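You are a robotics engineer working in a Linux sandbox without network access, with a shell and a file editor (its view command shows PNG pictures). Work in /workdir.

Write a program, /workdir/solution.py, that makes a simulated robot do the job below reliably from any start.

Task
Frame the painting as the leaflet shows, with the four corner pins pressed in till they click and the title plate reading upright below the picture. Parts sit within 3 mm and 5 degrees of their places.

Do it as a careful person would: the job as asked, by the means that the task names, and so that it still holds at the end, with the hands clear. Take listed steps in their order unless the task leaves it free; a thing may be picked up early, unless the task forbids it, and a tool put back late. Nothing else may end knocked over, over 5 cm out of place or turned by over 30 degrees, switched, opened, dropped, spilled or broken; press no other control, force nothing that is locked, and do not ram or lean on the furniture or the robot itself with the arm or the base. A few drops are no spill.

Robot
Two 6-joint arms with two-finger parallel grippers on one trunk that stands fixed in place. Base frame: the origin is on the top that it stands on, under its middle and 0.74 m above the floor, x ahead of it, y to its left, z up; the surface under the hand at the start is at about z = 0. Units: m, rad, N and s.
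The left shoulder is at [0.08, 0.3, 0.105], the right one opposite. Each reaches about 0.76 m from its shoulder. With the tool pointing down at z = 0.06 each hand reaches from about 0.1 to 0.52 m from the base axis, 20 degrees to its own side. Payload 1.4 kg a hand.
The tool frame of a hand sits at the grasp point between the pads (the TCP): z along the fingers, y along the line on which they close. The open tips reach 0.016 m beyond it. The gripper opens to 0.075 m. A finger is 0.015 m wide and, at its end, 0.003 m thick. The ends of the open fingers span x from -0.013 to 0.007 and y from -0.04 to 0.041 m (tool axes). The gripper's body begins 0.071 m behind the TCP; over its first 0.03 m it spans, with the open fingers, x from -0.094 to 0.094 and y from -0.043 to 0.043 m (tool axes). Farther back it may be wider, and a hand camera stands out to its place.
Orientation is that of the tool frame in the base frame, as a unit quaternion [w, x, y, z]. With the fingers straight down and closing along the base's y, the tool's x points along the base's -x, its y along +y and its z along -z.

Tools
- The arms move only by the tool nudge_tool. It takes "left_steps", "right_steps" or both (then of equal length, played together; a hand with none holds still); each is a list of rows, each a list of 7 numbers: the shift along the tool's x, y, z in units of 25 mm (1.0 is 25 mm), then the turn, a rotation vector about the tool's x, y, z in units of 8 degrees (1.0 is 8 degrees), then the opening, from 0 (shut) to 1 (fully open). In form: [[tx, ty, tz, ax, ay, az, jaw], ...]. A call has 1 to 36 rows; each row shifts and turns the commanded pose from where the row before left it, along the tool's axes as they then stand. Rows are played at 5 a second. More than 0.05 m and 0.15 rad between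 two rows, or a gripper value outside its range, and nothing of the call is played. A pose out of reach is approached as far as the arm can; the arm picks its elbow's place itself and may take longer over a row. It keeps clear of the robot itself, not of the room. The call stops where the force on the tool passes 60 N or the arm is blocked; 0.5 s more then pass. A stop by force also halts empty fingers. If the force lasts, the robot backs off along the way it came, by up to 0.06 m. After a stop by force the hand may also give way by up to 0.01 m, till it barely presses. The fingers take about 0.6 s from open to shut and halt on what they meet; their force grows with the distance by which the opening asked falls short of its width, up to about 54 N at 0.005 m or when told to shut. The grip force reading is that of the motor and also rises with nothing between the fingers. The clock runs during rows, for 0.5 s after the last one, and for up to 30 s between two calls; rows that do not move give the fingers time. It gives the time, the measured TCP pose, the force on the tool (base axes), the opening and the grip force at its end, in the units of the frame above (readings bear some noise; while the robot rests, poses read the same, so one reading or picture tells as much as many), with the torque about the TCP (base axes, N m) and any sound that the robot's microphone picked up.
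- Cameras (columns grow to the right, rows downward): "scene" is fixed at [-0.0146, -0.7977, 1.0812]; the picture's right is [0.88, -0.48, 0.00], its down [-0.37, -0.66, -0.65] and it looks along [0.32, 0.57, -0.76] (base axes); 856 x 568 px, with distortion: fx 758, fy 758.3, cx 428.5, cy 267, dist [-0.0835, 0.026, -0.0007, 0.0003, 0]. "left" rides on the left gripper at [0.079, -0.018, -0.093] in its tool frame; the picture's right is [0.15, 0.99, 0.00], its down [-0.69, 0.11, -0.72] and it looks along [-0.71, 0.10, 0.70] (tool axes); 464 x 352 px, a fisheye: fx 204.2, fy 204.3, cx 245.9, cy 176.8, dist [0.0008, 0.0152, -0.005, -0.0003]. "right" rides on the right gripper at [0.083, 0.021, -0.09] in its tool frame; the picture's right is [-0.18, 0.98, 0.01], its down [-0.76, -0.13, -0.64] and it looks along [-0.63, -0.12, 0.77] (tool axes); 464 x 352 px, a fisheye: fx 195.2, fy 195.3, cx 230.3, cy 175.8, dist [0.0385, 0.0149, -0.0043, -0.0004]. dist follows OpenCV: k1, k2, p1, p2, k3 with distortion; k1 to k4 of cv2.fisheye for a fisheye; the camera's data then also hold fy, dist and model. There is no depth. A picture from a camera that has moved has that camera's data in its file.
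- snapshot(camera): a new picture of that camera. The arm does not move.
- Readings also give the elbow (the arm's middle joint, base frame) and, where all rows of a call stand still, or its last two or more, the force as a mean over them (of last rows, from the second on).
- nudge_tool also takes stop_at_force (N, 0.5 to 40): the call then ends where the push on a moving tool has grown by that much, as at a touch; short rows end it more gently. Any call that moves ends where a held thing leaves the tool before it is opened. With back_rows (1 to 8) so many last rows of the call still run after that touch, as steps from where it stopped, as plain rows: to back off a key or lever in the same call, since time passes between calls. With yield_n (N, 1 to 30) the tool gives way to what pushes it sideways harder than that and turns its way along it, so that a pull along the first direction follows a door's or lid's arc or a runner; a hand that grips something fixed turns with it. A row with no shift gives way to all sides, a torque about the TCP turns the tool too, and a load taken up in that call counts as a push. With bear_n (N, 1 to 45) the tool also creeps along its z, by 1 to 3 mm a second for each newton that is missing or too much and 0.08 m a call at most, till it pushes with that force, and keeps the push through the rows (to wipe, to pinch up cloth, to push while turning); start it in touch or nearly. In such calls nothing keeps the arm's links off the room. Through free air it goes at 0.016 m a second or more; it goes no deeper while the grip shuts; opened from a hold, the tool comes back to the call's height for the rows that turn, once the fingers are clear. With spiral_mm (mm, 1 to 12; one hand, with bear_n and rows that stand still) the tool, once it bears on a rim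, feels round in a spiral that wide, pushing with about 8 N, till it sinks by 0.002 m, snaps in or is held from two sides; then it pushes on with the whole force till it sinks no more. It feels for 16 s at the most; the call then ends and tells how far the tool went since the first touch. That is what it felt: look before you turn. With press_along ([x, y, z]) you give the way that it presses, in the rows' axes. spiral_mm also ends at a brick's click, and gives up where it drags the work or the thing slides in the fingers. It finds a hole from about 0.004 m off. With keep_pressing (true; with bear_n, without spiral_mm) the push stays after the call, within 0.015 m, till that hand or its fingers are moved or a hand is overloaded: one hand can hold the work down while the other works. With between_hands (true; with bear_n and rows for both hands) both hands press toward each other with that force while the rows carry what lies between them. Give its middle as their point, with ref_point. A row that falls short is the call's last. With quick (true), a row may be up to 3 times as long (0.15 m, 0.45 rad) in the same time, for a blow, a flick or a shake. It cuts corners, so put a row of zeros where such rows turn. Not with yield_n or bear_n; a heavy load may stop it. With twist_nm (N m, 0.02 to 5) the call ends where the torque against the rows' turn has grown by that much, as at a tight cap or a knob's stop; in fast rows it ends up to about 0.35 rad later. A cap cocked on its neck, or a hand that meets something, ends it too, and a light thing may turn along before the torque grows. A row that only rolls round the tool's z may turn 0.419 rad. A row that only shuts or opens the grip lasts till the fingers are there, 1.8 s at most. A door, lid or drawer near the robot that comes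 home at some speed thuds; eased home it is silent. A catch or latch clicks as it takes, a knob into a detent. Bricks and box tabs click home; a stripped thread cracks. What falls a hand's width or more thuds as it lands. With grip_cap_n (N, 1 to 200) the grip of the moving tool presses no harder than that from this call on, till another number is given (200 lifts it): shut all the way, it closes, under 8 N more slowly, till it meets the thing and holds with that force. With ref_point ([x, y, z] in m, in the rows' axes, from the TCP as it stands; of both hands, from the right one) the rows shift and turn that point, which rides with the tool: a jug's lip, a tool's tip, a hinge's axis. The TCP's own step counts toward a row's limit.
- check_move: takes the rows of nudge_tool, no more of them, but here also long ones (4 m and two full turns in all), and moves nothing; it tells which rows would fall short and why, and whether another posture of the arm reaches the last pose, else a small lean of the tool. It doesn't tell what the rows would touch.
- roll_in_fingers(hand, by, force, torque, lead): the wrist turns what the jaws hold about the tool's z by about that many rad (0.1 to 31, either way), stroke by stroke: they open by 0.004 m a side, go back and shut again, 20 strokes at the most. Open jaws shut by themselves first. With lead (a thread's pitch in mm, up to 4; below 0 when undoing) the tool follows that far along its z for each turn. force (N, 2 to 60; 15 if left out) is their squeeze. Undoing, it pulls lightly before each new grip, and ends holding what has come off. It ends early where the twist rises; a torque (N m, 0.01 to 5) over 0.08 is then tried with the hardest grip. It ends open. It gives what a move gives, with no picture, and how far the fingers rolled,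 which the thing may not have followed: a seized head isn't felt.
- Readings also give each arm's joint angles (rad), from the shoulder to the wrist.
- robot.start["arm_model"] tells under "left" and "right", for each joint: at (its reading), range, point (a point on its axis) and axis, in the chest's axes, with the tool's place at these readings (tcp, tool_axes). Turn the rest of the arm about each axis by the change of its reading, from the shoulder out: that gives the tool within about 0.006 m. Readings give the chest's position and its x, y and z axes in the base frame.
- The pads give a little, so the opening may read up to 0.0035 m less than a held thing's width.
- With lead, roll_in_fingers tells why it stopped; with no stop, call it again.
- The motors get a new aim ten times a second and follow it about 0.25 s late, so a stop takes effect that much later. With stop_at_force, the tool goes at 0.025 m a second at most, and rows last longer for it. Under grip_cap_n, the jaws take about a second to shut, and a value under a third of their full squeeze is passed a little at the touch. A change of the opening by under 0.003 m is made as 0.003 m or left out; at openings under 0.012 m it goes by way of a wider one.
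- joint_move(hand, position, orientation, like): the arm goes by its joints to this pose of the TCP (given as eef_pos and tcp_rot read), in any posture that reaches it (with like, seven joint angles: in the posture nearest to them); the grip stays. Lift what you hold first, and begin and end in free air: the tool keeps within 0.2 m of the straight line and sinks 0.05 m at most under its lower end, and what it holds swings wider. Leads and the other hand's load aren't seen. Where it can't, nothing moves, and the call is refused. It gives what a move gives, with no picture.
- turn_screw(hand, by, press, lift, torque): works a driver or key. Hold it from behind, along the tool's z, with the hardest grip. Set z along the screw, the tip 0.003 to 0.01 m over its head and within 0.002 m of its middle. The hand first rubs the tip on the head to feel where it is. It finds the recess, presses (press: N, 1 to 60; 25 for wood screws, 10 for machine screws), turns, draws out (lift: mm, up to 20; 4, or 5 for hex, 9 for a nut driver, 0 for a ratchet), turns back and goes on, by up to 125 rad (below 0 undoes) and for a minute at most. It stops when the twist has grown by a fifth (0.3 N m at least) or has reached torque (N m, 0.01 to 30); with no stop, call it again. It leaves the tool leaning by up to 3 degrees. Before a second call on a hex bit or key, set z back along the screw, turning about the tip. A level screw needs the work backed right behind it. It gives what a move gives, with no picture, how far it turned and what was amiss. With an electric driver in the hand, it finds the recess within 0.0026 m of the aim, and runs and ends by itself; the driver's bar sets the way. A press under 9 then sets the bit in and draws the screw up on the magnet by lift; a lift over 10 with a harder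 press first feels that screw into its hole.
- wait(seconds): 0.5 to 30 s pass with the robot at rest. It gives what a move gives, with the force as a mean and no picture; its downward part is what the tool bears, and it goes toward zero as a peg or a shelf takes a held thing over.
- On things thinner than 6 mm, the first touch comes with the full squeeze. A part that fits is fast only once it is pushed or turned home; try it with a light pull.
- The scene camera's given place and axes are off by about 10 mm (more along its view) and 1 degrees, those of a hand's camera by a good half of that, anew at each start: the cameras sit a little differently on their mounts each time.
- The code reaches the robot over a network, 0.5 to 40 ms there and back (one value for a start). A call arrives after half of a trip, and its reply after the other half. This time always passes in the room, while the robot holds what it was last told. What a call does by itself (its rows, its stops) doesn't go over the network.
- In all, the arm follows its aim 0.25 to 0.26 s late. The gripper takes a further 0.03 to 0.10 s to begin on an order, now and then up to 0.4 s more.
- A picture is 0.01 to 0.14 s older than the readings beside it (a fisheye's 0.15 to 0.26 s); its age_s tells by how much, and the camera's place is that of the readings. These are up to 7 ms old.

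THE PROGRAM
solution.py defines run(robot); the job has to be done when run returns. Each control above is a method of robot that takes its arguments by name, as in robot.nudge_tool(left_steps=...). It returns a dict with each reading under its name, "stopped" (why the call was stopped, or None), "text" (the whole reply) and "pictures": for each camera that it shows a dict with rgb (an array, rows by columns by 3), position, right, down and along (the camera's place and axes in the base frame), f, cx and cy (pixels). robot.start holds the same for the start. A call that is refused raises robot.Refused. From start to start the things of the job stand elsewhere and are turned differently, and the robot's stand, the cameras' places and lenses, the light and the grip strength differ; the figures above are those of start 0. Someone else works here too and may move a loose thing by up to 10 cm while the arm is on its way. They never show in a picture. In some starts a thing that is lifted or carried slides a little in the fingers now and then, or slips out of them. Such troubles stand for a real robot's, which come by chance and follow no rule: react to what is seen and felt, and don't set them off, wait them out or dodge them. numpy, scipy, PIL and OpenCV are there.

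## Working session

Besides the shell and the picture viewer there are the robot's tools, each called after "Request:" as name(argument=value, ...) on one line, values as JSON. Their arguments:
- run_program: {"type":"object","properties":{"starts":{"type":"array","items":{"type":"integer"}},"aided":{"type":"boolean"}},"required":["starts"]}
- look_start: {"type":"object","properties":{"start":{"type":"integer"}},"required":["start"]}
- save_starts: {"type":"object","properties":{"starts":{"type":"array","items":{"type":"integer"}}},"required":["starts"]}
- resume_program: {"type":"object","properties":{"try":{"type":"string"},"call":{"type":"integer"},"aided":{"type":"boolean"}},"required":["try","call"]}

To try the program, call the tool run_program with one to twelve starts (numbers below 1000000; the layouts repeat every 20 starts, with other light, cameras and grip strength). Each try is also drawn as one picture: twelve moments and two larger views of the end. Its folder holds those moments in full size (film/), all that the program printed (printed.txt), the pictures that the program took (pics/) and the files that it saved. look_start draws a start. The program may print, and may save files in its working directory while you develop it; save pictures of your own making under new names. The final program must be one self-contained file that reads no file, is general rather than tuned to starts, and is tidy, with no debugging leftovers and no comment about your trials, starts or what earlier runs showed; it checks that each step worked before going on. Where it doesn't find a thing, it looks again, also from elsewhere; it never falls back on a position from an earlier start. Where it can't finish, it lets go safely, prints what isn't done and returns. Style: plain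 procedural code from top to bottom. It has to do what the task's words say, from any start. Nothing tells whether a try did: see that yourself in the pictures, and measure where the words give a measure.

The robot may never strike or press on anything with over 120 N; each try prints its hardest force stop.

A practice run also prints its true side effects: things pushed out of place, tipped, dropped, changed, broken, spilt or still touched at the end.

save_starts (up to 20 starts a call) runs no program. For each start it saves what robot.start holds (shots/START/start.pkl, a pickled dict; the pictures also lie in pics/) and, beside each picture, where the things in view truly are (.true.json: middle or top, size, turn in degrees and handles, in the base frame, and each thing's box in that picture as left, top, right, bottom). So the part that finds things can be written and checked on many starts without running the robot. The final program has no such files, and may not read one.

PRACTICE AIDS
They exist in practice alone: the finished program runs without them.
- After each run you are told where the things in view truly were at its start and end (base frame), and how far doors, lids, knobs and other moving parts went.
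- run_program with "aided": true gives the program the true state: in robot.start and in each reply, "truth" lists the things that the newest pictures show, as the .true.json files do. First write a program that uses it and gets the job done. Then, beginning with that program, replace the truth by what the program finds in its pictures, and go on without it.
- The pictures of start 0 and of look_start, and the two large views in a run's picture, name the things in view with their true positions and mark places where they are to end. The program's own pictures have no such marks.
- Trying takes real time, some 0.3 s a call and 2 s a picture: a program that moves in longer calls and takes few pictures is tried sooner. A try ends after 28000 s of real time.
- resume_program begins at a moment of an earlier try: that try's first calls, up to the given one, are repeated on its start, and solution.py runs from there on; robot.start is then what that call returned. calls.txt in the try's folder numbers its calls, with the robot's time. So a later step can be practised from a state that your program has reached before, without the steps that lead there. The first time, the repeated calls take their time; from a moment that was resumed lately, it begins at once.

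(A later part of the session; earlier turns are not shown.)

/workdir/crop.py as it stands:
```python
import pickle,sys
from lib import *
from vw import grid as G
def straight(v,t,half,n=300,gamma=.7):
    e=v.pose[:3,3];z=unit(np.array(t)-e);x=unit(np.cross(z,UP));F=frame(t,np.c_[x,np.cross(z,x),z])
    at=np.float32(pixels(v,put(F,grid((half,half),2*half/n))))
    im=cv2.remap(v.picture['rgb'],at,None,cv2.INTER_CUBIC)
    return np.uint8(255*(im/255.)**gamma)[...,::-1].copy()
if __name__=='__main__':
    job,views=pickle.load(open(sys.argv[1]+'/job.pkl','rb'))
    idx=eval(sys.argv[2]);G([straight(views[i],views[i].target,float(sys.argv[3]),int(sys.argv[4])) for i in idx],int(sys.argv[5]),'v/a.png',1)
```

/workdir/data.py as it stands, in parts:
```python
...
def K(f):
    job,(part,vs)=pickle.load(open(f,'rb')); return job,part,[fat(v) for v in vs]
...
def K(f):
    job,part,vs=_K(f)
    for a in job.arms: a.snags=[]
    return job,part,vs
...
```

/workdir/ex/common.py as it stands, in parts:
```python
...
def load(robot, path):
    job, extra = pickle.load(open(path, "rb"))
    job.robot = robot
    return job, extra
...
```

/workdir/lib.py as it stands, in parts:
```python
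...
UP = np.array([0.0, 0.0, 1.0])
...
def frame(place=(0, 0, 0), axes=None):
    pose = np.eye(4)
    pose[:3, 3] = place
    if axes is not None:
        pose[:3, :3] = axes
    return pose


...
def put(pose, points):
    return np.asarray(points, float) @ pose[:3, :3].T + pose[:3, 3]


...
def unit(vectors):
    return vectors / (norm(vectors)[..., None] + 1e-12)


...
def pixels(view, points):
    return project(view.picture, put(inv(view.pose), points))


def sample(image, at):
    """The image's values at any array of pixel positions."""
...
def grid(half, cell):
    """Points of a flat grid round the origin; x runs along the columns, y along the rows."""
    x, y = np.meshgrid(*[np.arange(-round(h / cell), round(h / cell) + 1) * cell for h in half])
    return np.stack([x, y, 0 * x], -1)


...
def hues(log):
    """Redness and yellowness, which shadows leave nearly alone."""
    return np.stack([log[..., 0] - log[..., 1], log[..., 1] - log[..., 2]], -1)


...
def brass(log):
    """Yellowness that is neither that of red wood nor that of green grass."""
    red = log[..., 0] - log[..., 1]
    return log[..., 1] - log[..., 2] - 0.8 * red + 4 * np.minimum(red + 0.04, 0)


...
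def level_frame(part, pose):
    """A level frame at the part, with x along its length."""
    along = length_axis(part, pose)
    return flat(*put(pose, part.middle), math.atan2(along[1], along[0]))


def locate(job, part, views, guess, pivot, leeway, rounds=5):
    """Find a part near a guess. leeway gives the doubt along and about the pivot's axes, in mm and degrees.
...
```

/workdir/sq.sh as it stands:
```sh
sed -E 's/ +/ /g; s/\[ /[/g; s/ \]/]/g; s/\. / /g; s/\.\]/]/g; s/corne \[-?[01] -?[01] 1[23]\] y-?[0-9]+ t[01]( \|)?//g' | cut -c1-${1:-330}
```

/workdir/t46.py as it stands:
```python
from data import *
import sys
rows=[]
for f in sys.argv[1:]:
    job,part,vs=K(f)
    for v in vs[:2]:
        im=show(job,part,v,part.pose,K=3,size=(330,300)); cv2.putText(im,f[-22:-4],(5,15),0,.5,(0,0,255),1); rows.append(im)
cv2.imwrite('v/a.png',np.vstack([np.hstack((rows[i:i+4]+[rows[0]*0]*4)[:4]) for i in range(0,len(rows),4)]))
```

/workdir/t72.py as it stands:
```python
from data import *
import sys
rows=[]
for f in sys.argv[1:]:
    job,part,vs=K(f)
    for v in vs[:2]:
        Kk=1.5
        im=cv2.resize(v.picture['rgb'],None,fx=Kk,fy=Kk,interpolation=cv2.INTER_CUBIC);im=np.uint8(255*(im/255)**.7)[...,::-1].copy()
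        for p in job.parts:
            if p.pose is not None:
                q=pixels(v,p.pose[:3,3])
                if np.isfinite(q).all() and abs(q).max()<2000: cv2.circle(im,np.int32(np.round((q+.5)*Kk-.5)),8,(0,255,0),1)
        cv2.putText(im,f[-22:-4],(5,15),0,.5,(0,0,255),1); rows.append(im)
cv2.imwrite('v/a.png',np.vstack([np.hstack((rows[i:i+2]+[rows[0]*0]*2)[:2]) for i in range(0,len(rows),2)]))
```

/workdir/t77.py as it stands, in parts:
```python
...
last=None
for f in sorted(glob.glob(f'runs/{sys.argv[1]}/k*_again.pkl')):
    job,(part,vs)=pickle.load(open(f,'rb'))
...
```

```bash
cd /workdir && python3 t72.py runs/067_start49/k043_again.pkl runs/067_start60/k069_again.pkl; cp v/a.png v/b.png; sed -i 's/K=3,size=(330,300)/K=2,size=(348,220)/' t46.py; python3 t46.py runs/067_start49/k0{59,60,76,77,78,80}_again.pkl runs/067_start60/k08{0,2}_again.pkl; python3 -c "
import cv2,numpy as np
cv2.imwrite('v/a.png',np.vstack([cv2.imread('v/b.png'),cv2.imread('v/a.png')]))"; sed -n '/call 637/,/call 763/p' runs/067_start60/out.txt | grep -v creep | bash sq.sh 160; sed -n '/call 396/,/call 501/p' runs/067_start49/out.txt | head -9| bash sq.sh 160
```

```text
=== MARK set_pin call 637 t 1332.2 real 1038 cpu 162
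plan corner pin [0.263 0.221 -0.005] (11.5, False)
take corner pin right score 0.93 [1.28 2.57 -0.18] [1.38 -0 1.86] cost 11.5 [0.59 -0.02 -0.81]
 down [-0.53 0.12 0.21] [-0.11 -0.23 -0.18] 1 0.0 opening 0.0101 0.0336 [1.56 -1.27 -0.04] [-0.04 0.29 -0.28]
plan corner pin [0.272 0.222 -0.004] (9.9, False)
take corner pin right score 0.92 [3.71 -0.49 1.35] [-0 0.12 0.01] cost 9.9 [0.28 0.28 -0.92]
 down [0.09 -0.05 0.05] [0.04 -0.24 -0] -1 0.0 opening 0.0 0.0154 [-4.1 -5.36 2.99] [0.99 -1.26 0.2]
 not at its place corner pin 0.05
plan corner pin [0.251 0.29 -0.005] None
 poke right [-0.42 0.51 -0.75] [-0.87 0.03 0.5] [-2.1 2.9 1.1] [-10.49 1.17 0.6]
plan corner pin [0.247 0.306 -0.004] None
 poke right [-0.42 0.51 -0.75] [-0.87 0.03 0.5] [-2.1 2.9 1.9] [-0.5 1.39 4.39]
 not at its place corner pin 0.15
plan corner pin [0.245 0.318 -0.004] None
 poke right [-0.42 0.51 -0.75] [-0.87 0.03 0.5] [1.7 -2.9 1.4] [-1.84 0.63 1.62]
 not at its place corner pin 0.35
plan corner pin [0.053 -0.035 0.012] (5.0, True)
 not at its place corner pin 0.44
take corner pin right score 0.73 [12.46 -121.7 7.25] [-98.66 0.12 -98.33] cost 5.0 [0.71 0.02 -0.71]
 not at its place corner pin 0.07
plan corner pin [0.254 0.324 -0.005] None
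TROUBLE the corner pin lies where no hand can get at it
=== MARK set_pin call 763 t 1644.8 real 1255 cpu 242
=== MARK build_frame call 396 t 867.9 real 679 cpu 106
 creep [0 0.1 0] 4.3
plan corner pin [0.473 -0.057 -0.005] (7.5, False)
take corner pin right score 0.91 [-1.43 -1.31 0.01] [-0.02 0.1 -0.13] cost 7.5 [0.15 0.04 -0.99]
 down [-0.6 0.1 -1.28] [0.12 -0.01 -0] 1 0.0 opening 0.0152 0.016 [-0.53 0.23 -1.52] [0.08 0.03 0.01]
 in hand 0.85 [0.7 -0 0.1] [0 -0.11 0.01] 0.0152
 not at its place corner pin 0.32
plan corner pin [0.242 -0.096 -0.001] (10.4, True)
take corner pin left score 0.81 [-1.44 2.84 -0.48] [-0.36 -0.01 -0.49] cost 10.4 [-0.13 -0.58 -0.81]
```

View /workdir/v/a.png

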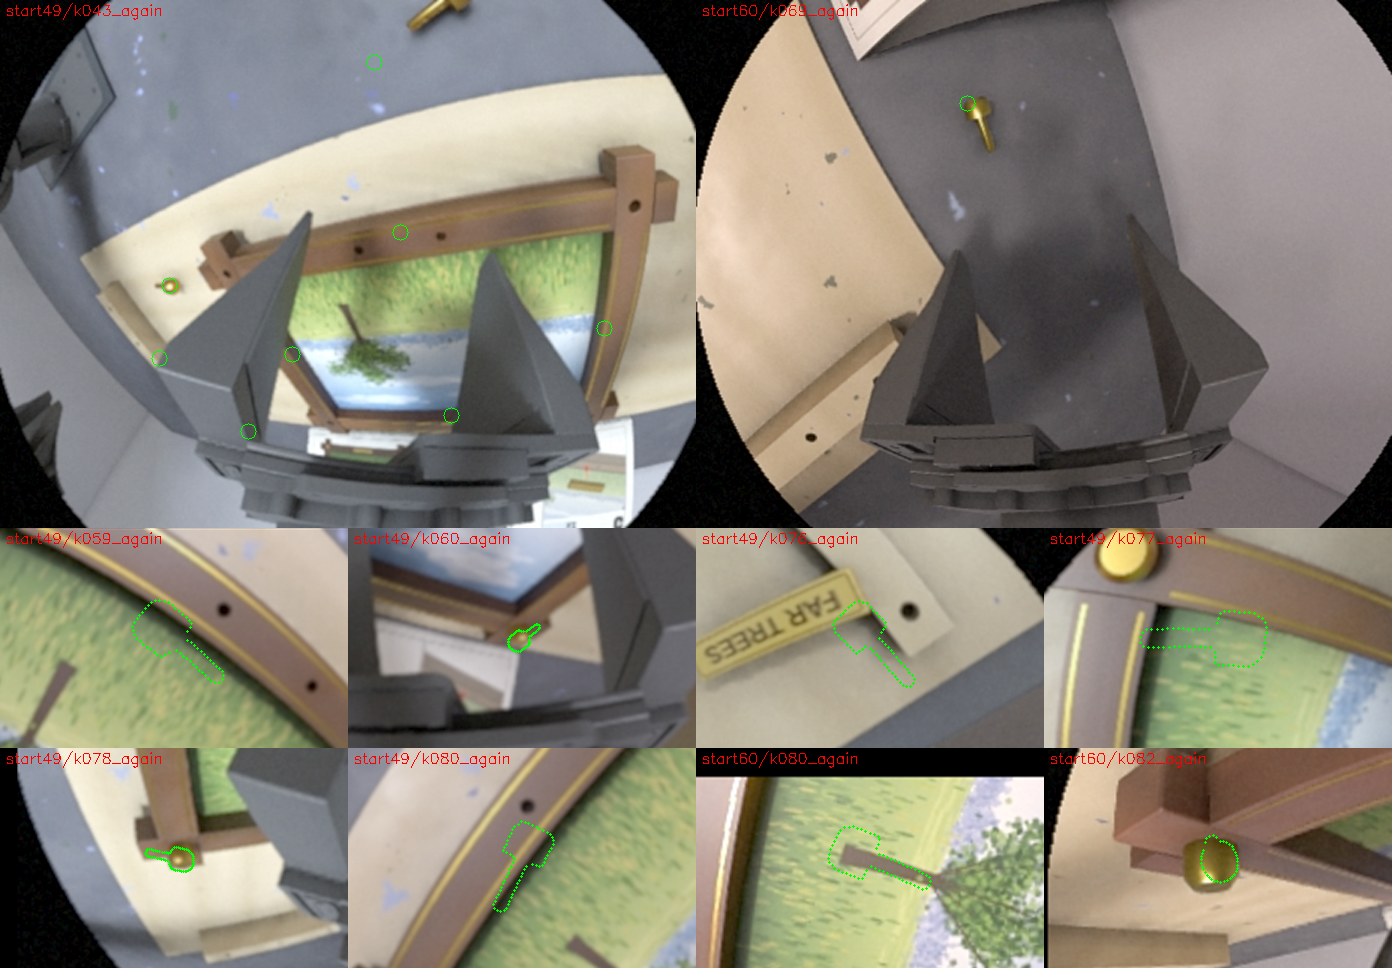

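```bash
cd /workdir && cat > t78.py <<'E'
from data import *
def feat(job,part,pose,v):
    c=put(pose,UP*.006*job.scale); e=unit(v.pose[:3,3]-c); a=unit(np.cross(e,[.3,.5,.8])); P=put(frame(c,np.c_[a,np.cross(e,a),e]),grid((.003,.003),.0015).reshape(-1,3))
    L=sample(v.log,pixels(v,P)); h=np.median(hues(L),0); return np.r_[h,np.median(brass(L)),np.median(L[:,1])]
T=[]
for d in sorted(glob.glob('runs/06[17]*')+glob.glob('runs/051*')):
    F=[]
    for f in sorted(glob.glob(d+'/k*_again.pkl'))[:70]:
        job,(part,vs)=pickle.load(open(f,'rb'))
        if part.kind=='pin' and part.score>.76:
            job,part,vs=K(f); v=vs[0]
            pose,s=locate(job,part,[v],part.pose,level_frame(part,part.pose),(4,5,1,.1,1,5),6)
            if s>.74: F.append(feat(job,part,pose,v))
    if F: F=np.array(F); print(d[5:],len(F),F.min(0).round(2),np.median(F,0).round(2),F.max(0).round(2))
for f in [f'runs/067_start49/k0{n}_again.pkl' for n in (59,76,77,80)]+['runs/067_start60/k080_again.pkl','runs/061_start55/k022_again.pkl']:
    job,part,vs=K(f); print(f[-20:],feat(job,part,part.pose,vs[0]).round(2))
E
python3 t78.py | bash sq.sh; cat runs/06[17]*/out.txt | grep -A1 "^take corner" | grep -v "^--" | paste - - | grep down | grep -v True | sed -E 's/.*cost ([0-9.]+) (\[[^]]*\]).*opening ([0-9.]+) ([0-9.]+).*/\3 \4 \1 \2/' | awk '{d=$1-$2; k=sprintf("%.3f",$2); k=($2>0.02)?"end":(($2<0.01)?"shaft":"head"); n[k]++; if (d<-0.004||d>0.0015) {b[k]++; print}} END {for (k in n) print k,n[k],b[k]}'
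```

```text
051_start23 15 [-0.02 0.32 0.34 3.69] [0.01 0.52 0.52 4.79] [0.11 1.12 1.02 5.2]
051_start35 36 [0.12 0.48 0.32 3.75] [0.14 1.09 0.98 4.16] [0.24 1.44 1.26 4.38]
051_start39 16 [0.05 0.41 0.36 3.82] [0.15 0.9 0.76 4.53] [0.25 1.24 1.02 5.34]
051_start40 29 [0.12 0.79 0.67 3.7] [0.16 0.96 0.79 4.02] [0.28 1.34 1.11 4.76]
061_start29 55 [0 0 0 0] [0.04 1.32 1.28 4.26] [0.13 1.5 1.47 4.97]
061_start32 56 [0.13 0.52 0.43 3.19] [0.22 0.81 0.64 4] [0.29 0.95 0.73 4.81]
061_start41 33 [0.06 1.01 0.92 3.36] [0.13 1.31 1.2 4.31] [0.25 1.61 1.43 4.93]
061_start43 50 [-0.06 0 0 0] [0.07 0.8 0.74 4.48] [0.17 1.21 1.08 5.34]
061_start55 24 [0.04 0.3 0.26 4.22] [0.1 0.55 0.47 4.89] [0.25 0.9 0.7 5.12]
067_start36 32 [0.16 0.7 0.57 3.44] [0.17 0.73 0.59 4.21] [0.31 1.05 0.8 4.43]
067_start41 22 [0.07 0.81 0.65 3.45] [0.12 1.26 1.17 4.28] [0.24 1.48 1.33 4.65]
067_start49 33 [0.02 0.33 0.33 3.54] [0.15 0.7 0.57 4.56] [0.27 1.01 0.77 4.93]
067_start60 45 [-0.03 0.48 0.5 3.59] [0.03 0.76 0.74 4.66] [0.13 1.16 1.06 5.15]
067_start66 30 [0.04 0.48 0.44 3.46] [0.08 0.54 0.48 4.22] [0.17 0.71 0.58 4.77]
067_start75 41 [-0.02 0.62 0.64 3.56] [0.05 0.87 0.82 4.38] [0.17 1.32 1.18 4.98]
art49/k059_again.pkl [-0.27 0.25 -0.47 4.32]
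art49/k076_again.pkl [0.01 0.01 0.01 4.42]
art49/k077_again.pkl [-0.25 0.31 -0.33 4.95]
art49/k080_again.pkl [0.09 0.21 0.15 4.53]
art60/k080_again.pkl [-0.06 -0.02 -0.11 4.57]
art55/k022_again.pkl [0.15 0.62 0.5 4.49]
0.0 0.0152 4.5 [ 0.01 -0.59 -0.81]
0.0 0.0152 6.0 [ 0.01 -0.59 -0.81]
0.0244 0.016 9.5 [ 0.13  0.49 -0.86]
0.0244 0.016 10.4 [ 0.13  0.49 -0.86]
0.0101 0.0336 11.5 [ 0.59 -0.02 -0.81]
0.0 0.0154 9.9 [ 0.28  0.28 -0.92]
0.0 0.005 12.4 [ 0.49 -0.11 -0.87]
0.0 0.0156 6.9 [ 0.16  0.36 -0.92]
end 6 1
shaft 4 1
head 73 6
```

```bash
cd /workdir && ls && wc -l src/* && cat build.sh && cat ed.py && cat src/62_looks*
```

```text
__pycache__
build.sh
cal.py
crop.py
data.py
dev.py
dips.py
e.py
e1.py
e2.py
e3.py
e4.py
e5.py
ed.py
ex
fingers.pkl
geo.py
inhand.pkl
kin.pkl
lib.py
lint.py
o1.txt
o2.txt
par.sh
pics
runs
shots
solution.py
sq.sh
src
src_051
src_055
src_061
st.sh
start0
t1.py
t10.py
t11.py
t12.py
t13.py
t14.py
t15.py
t16.py
t17.py
t18.py
t2.py
t20.py
t21.py
t22.py
t23.py
t24.py
t25.py
t26.py
t27.py
t28.py
t29.py
t3.py
t30.py
t31.py
t32.py
t33.py
t34.py
t35.py
t36.py
t37.py
t38.py
t39.py
t4.py
t40.py
t41.py
t42.py
t43.py
t44.py
t45.py
t46.py
t47.py
t48.py
t49.py
t5.py
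t50.py
t51.py
t52.py
t53.py
t54.py
t55.py
t56.py
t57.py
t58.py
t59.py
t6.py
t60.py
t61.py
t62.py
t63.py
t64.py
t65.py
t66.py
t67.py
t7.py
t70.py
t71.py
t72.py
t73.py
t74.py
t75.py
t76.py
t77.py
t78.py
t8.py
t9.py
trk.py
v
vw.py
    40 src/00_head.py
   172 src/10_geometry.py
   110 src/20_room.py
   169 src/30_motion.py
   255 src/40_vision.py
   147 src/50_painting.py
   132 src/55_calibrate.py
   147 src/58_parts.py
    91 src/59_holes.py
   151 src/60_survey.py
   138 src/62_looks.py
   176 src/70_grasps.py
   245 src/72_handling.py
   198 src/80_rails.py
   235 src/84_pins.py
    49 src/90_run.py
  2455 total
#!/bin/bash
# build.sh [experiment.py]: lib.py = all src; solution.py = lib (+ experiment)
cd /workdir; cat src/*.py > lib.py; cat lib.py $@ > solution.py; python3 -m py_compile solution.py
python3 lint.py solution.py
import re
def sub(f,a,b):
    f='src/'+f.replace('src/',''); s=open(f).read(); assert s.count(a)==1,(f,a,s.count(a)); open(f,'w').write(s.replace(a,b))
def fun(f,name,new):
    """replace top-level function `name` (with decorators) by text (may be empty)"""
    f='src/'+f.replace('src/',''); s=open(f).read()
    m=re.search(r'^(@\w+\n)?def '+name+r'\(.*?(?=^\S|\Z)',s,re.S|re.M); assert m,(f,name)
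    end=m.end(); tail='\n\n' if end<len(s) else ''
    open(f,'w').write(s[:m.start()]+(new.strip('\n')+'\n'+tail if new else '')+s[end:])


def find_all(job, parts, rounds=4):
    """Look round, ever more widely, till all the parts are found. In the end, one of them will do."""
    missing = [part for part in parts if part.pose is None]
    sides = job.arms[1:] if all(part.kind == "pin" for part in missing) else job.arms[::-1]
    searches = [(sides, NEAR), (sides, FAR), (job.arms, NEAR), (job.arms, FAR)]
    for arms, patches in searches[:rounds]:
        if any(part.pose is None for part in parts):
            find_parts(job, look_round(job, arms, patches), missing)
    if rounds == len(searches) and all(part.pose is None for part in parts):
        raise Trouble(f"the {parts[0].name} was not found")


def refind(job, part, view, any_way_up):
    """Refine a part's pose in a fresh view, or search the view for it where it has moved. Tells whether it was found."""
    slanting, grazing = on_the_frame(job, part, part.pose), 1 - from_above(view.pose[:3, 3], part.pose[:3, 3])
    if part.is_rail:
        leeway = (5, 5, 4, 10, 2, 2) if slanting else (5, 5, 1.5, 0.5, 1.5, 4)
    else:
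        leeway = (2, 5, 0.8 + 2 * grazing, 0.1, 1, 5) if part.kind == "pin" else (2.5, 2.5, 0.8 + 2 * grazing, 1.5, 2, 3)
    pose, part.score = with_title(job, part, *locate(job, part, [view], part.pose, level_frame(part, part.pose), leeway, 8), view)
    if part.kind == "pin" and part.score < 0.75:
        guesses = [frame(part.pose[:3, 2] * [along, along, 0]) @ part.pose for along in (-0.012, 0, 0.008, 0.016, 0.024, 0.032)]
        pose, part.score = max((locate(job, part, [view], guess, level_frame(part, guess), (4, *leeway[1:]), 8) for guess in guesses), key=lambda found: found[1])
    if any_way_up and (slanting or not part.is_rail):
        pose, part.score = max((pose, 0.9 * part.score), identify(job, [view], part, level_frame(part, part.pose)), key=lambda found: found[1])
    keep("again", job, part, view)  #DEBUG
    if part.score < ENOUGH[part.kind] - max(0.12 * (part.seat is not None), 0.1 * (part.kind == "pin"), 0.3 * grazing * (not part.is_rail)) or is_taken(job, part, pose):
        say("  not at its place", part.name, round(part.score, 2))  #DEBUG
        part.pose, part.seat, part.creep = None, None, np.zeros(3)
        find_parts(job, [view], [part])
        return part.pose is not None
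    if part.is_rail and not slanting:
        resting = lying(job, part, level_frame(part, pose), round(math.atan2(pose[2, 1], pose[2, 2]) / (np.pi / 2)) * np.pi / 2)
        if norm(holes_of(job, part, resting) - holes_of(job, part, pose)).max() < 0.006:
            pose, _ = locate(job, part, [view], resting, level_frame(part, resting), (3, 2, 0.05, 0.05, 0.03, 1), 3)
    part.pose = pose
    return True


def advance(part, time):
    """Put a creeping part where it will be at a time."""
    part.pose, part.time = frame(part.creep * min(time - part.time, 60)) @ part.pose, time


def off_the_board(job, part):
    return not within(put(inv(job.board), part.pose[:3, 3]), BOARD * job.scale)


def find_again(job, part, view, thoroughly=False):
    """Bring a part and what it lies next to up to date by the newest view. A pin is watched to see whether it creeps."""
    if distance_to(fixtures(job)[0], part.pose[:3, 3]) < 0.06 and in_sight(view, put(job.painting, job.spots * job.scale)).sum() > 100:
        follow_painting(job, view)
    if distance_to(fixtures(job)[-1], part.pose[:3, 3]) < 0.08:
        follow_board(job, view)
    advance(part, job.time)
    expected = part.pose
    if not refind(job, part, view, thoroughly):
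        return False
    if part.kind == "pin" and (part.creep.any() or norm((part.pose - expected)[:2, 3]) > 0.006 or thoroughly and off_the_board(job, part)):
        before, then = part.pose, job.time
        pause(job, view.arm, 4)
        view = look(job, view.arm.name)
        advance(part, job.time)
        if not refind(job, part, view, False):
            return False
        way = (part.pose - before)[:3, 3] * [1, 1, 0]
        part.creep = way / (job.time - then) * (norm(way) > 0.0013)
        part.restless |= part.creep.any() and off_the_board(job, part)
        say("  creep", (way * 1000).round(1), round(job.time - then, 1))  #DEBUG
    return True


def nearer_arm_first(job, point):
    return sorted(job.arms, key=lambda arm: norm(arm.base - point))


def close_look(job, points, distance, liking=from_above, height=0.05):
    """A view of the points by the nearer arm that is free and can take one, or None."""
    for arm in nearer_arm_first(job, points[0]):
        if arm.held is None:
            if other(job, arm).held is None:
                park(job, other(job, arm))
            view = go_and_look(job, arm, points, distance, liking, height)
            if view is not None:
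                return view
    return None


def inspect(job, part):
    """Take a close look at a lying part, and at the plate's face. Returns the view if the part was found in it."""
    for _ in range(2):
        advance(part, job.time)
        points = put(part.pose, np.vstack([part.middle, part.points[::5]]) * job.scale)
        facing = unit(1.2 * UP + part.pose[:3, 2] * (part.kind == "plate"))
        beside = [thing for thing in clutter(job, part) if distance_to(thing, points[0]) < 0.04 and not part.is_rail]
        view = close_look(job, points, 0.17 if part.is_rail else 0.15,
                          lambda eye, target: unit(eye - target) @ facing - hidden_by(beside, eye, points).mean())
        if view is None or not find_again(job, part, view, True):
            return None
        if part.kind != "plate" or ink_on(job, part.pose, view, PLATE[:2]) is not None:
            break
    return view


def views_of_painting(job, marks, distance):
    """Views tied to the canvas that show each of the marks on the frame from two well separated sides."""
    views, rings = [], np.vstack([rim(mark, 0.012, count=12)[:, :3] for mark in marks])
    points = np.vstack([marks.mean(0), rings, put(job.painting, grid(CANVAS * job.scale * 0.7, 0.07).reshape(-1, 3))])

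    def liking(eye, target):
        apart = [norm(unit(eye - mark) - unit(view.pose[:3, 3] - mark)) for view in views for mark in marks]
        return 0.5 * min(apart + [0.8]) + min(unit(eye - marks)[:, 2].min(), 0.65)

    for _ in range(4):
        view = close_look(job, points, distance, liking)
        if view is not None and (anchor if views else follow_painting)(job, view):
            views.append(view)
        if np.min(sum(in_sight(view, rings).reshape(len(marks), -1).all(1) for view in views)) >= 2:
            break
    if not views:
        raise Trouble("the painting is out of sight")
    return views


def sort_long_rails(job):
    """Returns the plain long rail and the one that is drilled for the plate."""
    rails = [part for part in job.parts if part.kind == "long"]
    for part in rails:
        find_all(job, [part])
        view = inspect(job, part)
        if view is None:
            raise Trouble(f"the {part.name} has gone from its place")
        places = grid((0.006, 0.003), 0.001).reshape(-1, 3) + UP * RAIL_HEIGHT * job.scale
        part.drilled = sum(darkness(view, part.pose, places + (x * job.scale, 0, 0), PEG_HOLE) for x in (-PEG_PLACE, PEG_PLACE)).max()
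    say("drilled", [round(part.drilled, 2) for part in rails])  #DEBUG
    return sorted(rails, key=lambda part: part.drilled)
```

```bash
cd /workdir && cat src/60_survey* src/90_run*
```

```text
# ---------------------------------------------------------------- finding the parts

MAP_CELL = 0.003
NEAR = [(0.17, -0.14), (0.2, 0.08), (0.38, 0.1), (0.38, -0.12), (0.28, 0.0)]
FAR = [(0.1, 0.12), (0.3, 0.24), (0.52, 0.18), (0.62, -0.05), (0.6, -0.3), (0.45, -0.42), (0.15, -0.3)]
ENOUGH = dict(long=0.52, short=0.52, plate=0.55, pin=0.66)


def look_round(job, arms, patches):
    """Views from above of patches of ground, each on the arm's own side of the board."""
    views = []
    for arm in arms:
        park(job, other(job, arm))
        for x, y in patches:
            patch = put(job.board, grid((0.14, 0.14), 0.028).reshape(-1, 3) + (-arm.side * x, y, 0.0))
            covered = sum((view_quality(view, patch) for view in views), job.dice.uniform(size=len(patch)))
            view = go_and_look(job, arm, np.vstack([patch.mean(0), patch[np.argsort(covered)[:50]]]), 0.25, height=0.09)
            views += [view] if view else []
    return views


def view_quality(view, points):
    """How closely and how squarely a view shows the ground at these points."""
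    clear = sample(blur(cv2.erode(view.clear, np.ones((9, 9)), borderValue=0), 2), pixels(view, points))
    return clear * (view.pose[2, 3] - points[..., 2]) / norm(points - view.pose[:3, 3]) ** 2


def behind(view, obstacle, points):
    return hidden_by([obstacle], view.pose[:3, 3], points.reshape(-1, 3)).reshape(points.shape[:-1])


def colour_map(job, views, places):
    """The colours that the views show at places given in the painting's frame."""
    points = put(job.board, places)
    total, weights = 0.0, 0.01
    for view in views:
        weight = (view_quality(view, points) * ~behind(view, leaflet(job), points))[..., None] ** 3
        total, weights = total + weight * sample(blur(view.log, 0.7), pixels(view, points)), weights + weight
    return np.float32(total / weights)


def rail_likeness(job, colours, places):
    """Rails are warmer in colour than the table and the canvas, and darker than the board and the mount."""
    on_board, local = within(places, BOARD * job.scale + 0.002), put(inv(job.painting) @ job.board, places)
    on_painting, on_canvas = within(local, MOUNT * job.scale + 0.003), within(local, CANVAS * job.scale - 0.003)
    warm, light = warmth(colours), colours[..., 1]
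    dark = (cv2.morphologyEx(light, cv2.MORPH_CLOSE, np.ones((31, 31))) - light) / 0.6 + warm / 0.3
    dark[on_painting] -= np.percentile(dark[on_painting & ~on_canvas], 40)
    return np.where(on_board & ~on_canvas, dark, (warm - np.median(warm[~on_board & (light > 2)])) / 0.2) * (light > 2)


def sightings(job, colours, places, part, count):
    """The level frames at which a colour map most looks like the part."""
    likeness = np.tanh(np.maximum(rail_likeness(job, colours, places) if part.is_rail else brass(colours) / 0.3, 0))
    half = part.points.max(0)[:2] * job.scale
    angles = np.arange(0, 180, dict(pin=180, plate=10).get(part.kind, 3)) * DEG
    responses = []
    for angle in angles:
        over = np.abs(put(turn(z=-angle), grid([half[0] + 0.02] * 2, MAP_CELL))[..., :2]) - half
        inner, ring, ends = over.max(-1) < 0, (over.max(-1) > 0.003) & (over.max(-1) < 0.013), 1 + 3 * (over[..., 0] > -0.015)
        responses.append(cv2.filter2D(likeness, -1, inner * ends / (inner * ends).sum() - ring * ends / (ring * ends).sum()))
    best, angle = np.max(responses, axis=0), angles[np.argmax(responses, axis=0)]
    found = []
    while len(found) < count and best.max() > 0.1:
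        peak = np.unravel_index(best.argmax(), best.shape)
        level = flat(*places[peak], angle[peak])
        best[within(put(inv(level), places), half * 1.2 + 0.004)] = 0
        if not is_taken(job, part, job.board @ level):
            found.append(job.board @ level)
    return found


def grounded(job, part, pose):
    """The pose moved up or down till the part touches the table, the board, the painting or the frame. A pin rests on its head."""
    rails = [block(rail.pose, *box * job.scale) for rail in job.parts if rail.is_rail and rail.done for box in rail.boxes]
    inside = [(put(into @ pose, part.points * job.scale), half) for into, half in floors(job) + fixtures(job)[:2] + rails
              if part.kind != "pin" or within(put(into @ pose, part.middle), half[:2])]
    return raised(pose, max((half[2] - points[within(points, half[:2] - 0.002), 2]).max(initial=-1) for points, half in inside))


def lying(job, part, level, roll):
    """The part's pose when it lies along a level frame, rolled by an angle; a pin is tipped toward its head by it."""
    tipped = (turn(y=np.pi / 2 + roll) if part.kind == "pin" else turn(x=roll)) @ frame(-part.middle * job.scale)
    pitches = np.array(dict(pin=[], plate=[5, 15, 25]).get(part.kind, [0.5, 1, 1.5, 2.5, 3.5, 5]))
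    poses = [grounded(job, part, level @ turn(y=pitch * DEG) @ tipped) for pitch in np.r_[0, pitches, -pitches]]
    return min(poses, key=lambda pose: put(pose, part.middle * job.scale)[2])


def on_the_frame(job, part, pose):
    """Whether a rail at this pose would lie on the long rails, where it can come to rest at any slant."""
    return (part.kind == "short" and any(rail.done for rail in job.parts)
            and within(put(inv(job.painting), pose[:3, 3]), CORNER + OVERHANG))


def best_views(job, views, part, pose):
    """The two views that show a part best."""
    points = put(pose, part.points * job.scale)
    worth = [(view_quality(view, points) * ~behind(view, fixtures(job)[-1], points)).mean() * in_sight(view, points).mean() for view in views]
    return [views[i] for i in np.argsort(worth)[:-3:-1] if worth[i] > 0.5 * max(worth)]


def identify(job, views, part, level):
    """Try the ways in which the part could lie at a level frame. Returns the best pose and its score."""
    if part.kind == "pin":
        ways, leeway = [(yaw, 0, 1.0) for yaw in range(0, 360, 45)] + [(0, 90, 0.85)], (4, 4, 1, 0.1, 1.5, 20)
    elif part.kind == "plate":
        ways, leeway = [(0, roll, 1.0 - 0.1 * (roll % 90 > 0)) for roll in (0, 54, -54, 90, -90, 180)], (4, 4, 1, 2, 3, 6)
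    elif on_the_frame(job, part, level):
        ways, leeway = [(0, roll, 1.0 - abs(roll) / 900) for roll in (0, 30, -30, 90, -90, 180)], (6, 4, 4, 10, 2, 2)
    else:
        ways, leeway = [(0, roll, 1.0 if roll == 0 else 0.8) for roll in (0, 90, -90, 180)], (6, 4, 2, 1, 1, 2)
    best = None, 0.0
    for yaw, roll, trust in ways:
        guess = lying(job, part, level @ turn(z=yaw * DEG), roll * DEG)
        fits = [with_title(job, part, *locate(job, part, [view], guess, level_frame(part, guess), leeway, 6), view)
                for view in best_views(job, views, part, guess)]
        score = trust * np.mean([score for _, score in fits] or [0])
        if score > best[1]:
            best = fits[0][0], score
    return best


def same_place(job, part, pose, known):
    """Whether a part at this pose would mostly be where a known part is."""
    if known.done and part.kind == known.kind == "pin":
        return norm((put(pose, part.middle) - known.pose[:3, 3])[:2]) < 0.022
    mine, theirs = moved(pose, part_balls(job, part)), moved(known.pose, part_balls(job, known))
    return (cdist(mine[:, :2], theirs[:, :2]) < theirs[:, 3] + 0.004 * (part.is_rail or not known.is_rail)).any(1) @ mine[:, 3] > 0.4 * mine[:, 3].sum()


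def is_taken(job, part, pose):
    """Whether another part is known to be at this place; small parts can lie on the frame."""
    others = [known for known in job.parts if known is not part and known.pose is not None]
    return any(same_place(job, part, pose, known) for known in others if part.is_rail or not (known.is_rail and known.done))


def find_parts(job, views, parts):
    """Give those of the parts whose place is not known the best fitting places in the views."""
    places = grid((0.64, 0.49), MAP_CELL) + (0.16, -0.07, 0)
    colours = colour_map(job, views, places) if views else None
    for kinds, count in ((("long", "short"), 6), (("plate",), 3), (("pin",), 10)):
        options = []
        for kind in kinds:
            for part in [part for part in parts if part.kind == kind and part.pose is None and views][:1]:
                options += [identify(job, views, part, level) + (kind,) for level in sightings(job, colours, places, part, count)]
        for pose, score, kind in sorted(options, key=lambda option: -option[1]):
            for part in [part for part in parts if part.kind == kind and part.pose is None][:1]:
                if score > ENOUGH[kind] and not is_taken(job, part, pose):
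                    part.pose, part.score = pose, score


# ---------------------------------------------------------------- the job

def persist(job, step, *arguments):
    """Do a step, and where it goes wrong lay down what is held and begin it again."""
    for tries_left in range(14, -1, -1):
        try:
            empty_hands(job)
            return step(job, *arguments)
        except Trouble as trouble:
            say("TROUBLE", trouble)  #DEBUG
            if not tries_left:
                raise
        finally:  #DEBUG
            mark(job, step.__name__)  #DEBUG


def withdraw(job):
    """Take both hands, open, clear of the work."""
    for arm in job.arms:
        park(job, arm)
        set_jaw(job, arm, FULL_OPENING)


def frame_painting(job):
    find_painting(job)
    persist(job, calibrate)
    persist(job, find_all, job.parts, 1)
    covered = any(within(put(inv(job.painting) @ part.pose, part.points), MOUNT).any() for part in job.parts if part.pose is not None)
    persist(job, clear_the_way, np.inf)
    if covered:
        persist(job, calibrate)
    persist(job, build_frame, *persist(job, sort_long_rails))
    for sign in sorted(SIGNS):
        persist(job, set_pin, sign)
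    persist(job, set_plate)


def run(robot):
    job = make_job(robot)
    try:
        frame_painting(job)
    except (Trouble, robot.Refused) as trouble:
        print(f"Stopped because {trouble}. Not in place: {', '.join(part.name for part in job.parts if not part.done)}.")
    try:
        persist(job, withdraw)
    except (Trouble, robot.Refused) as trouble:
        print(f"The hands are not clear because {trouble}.")
```

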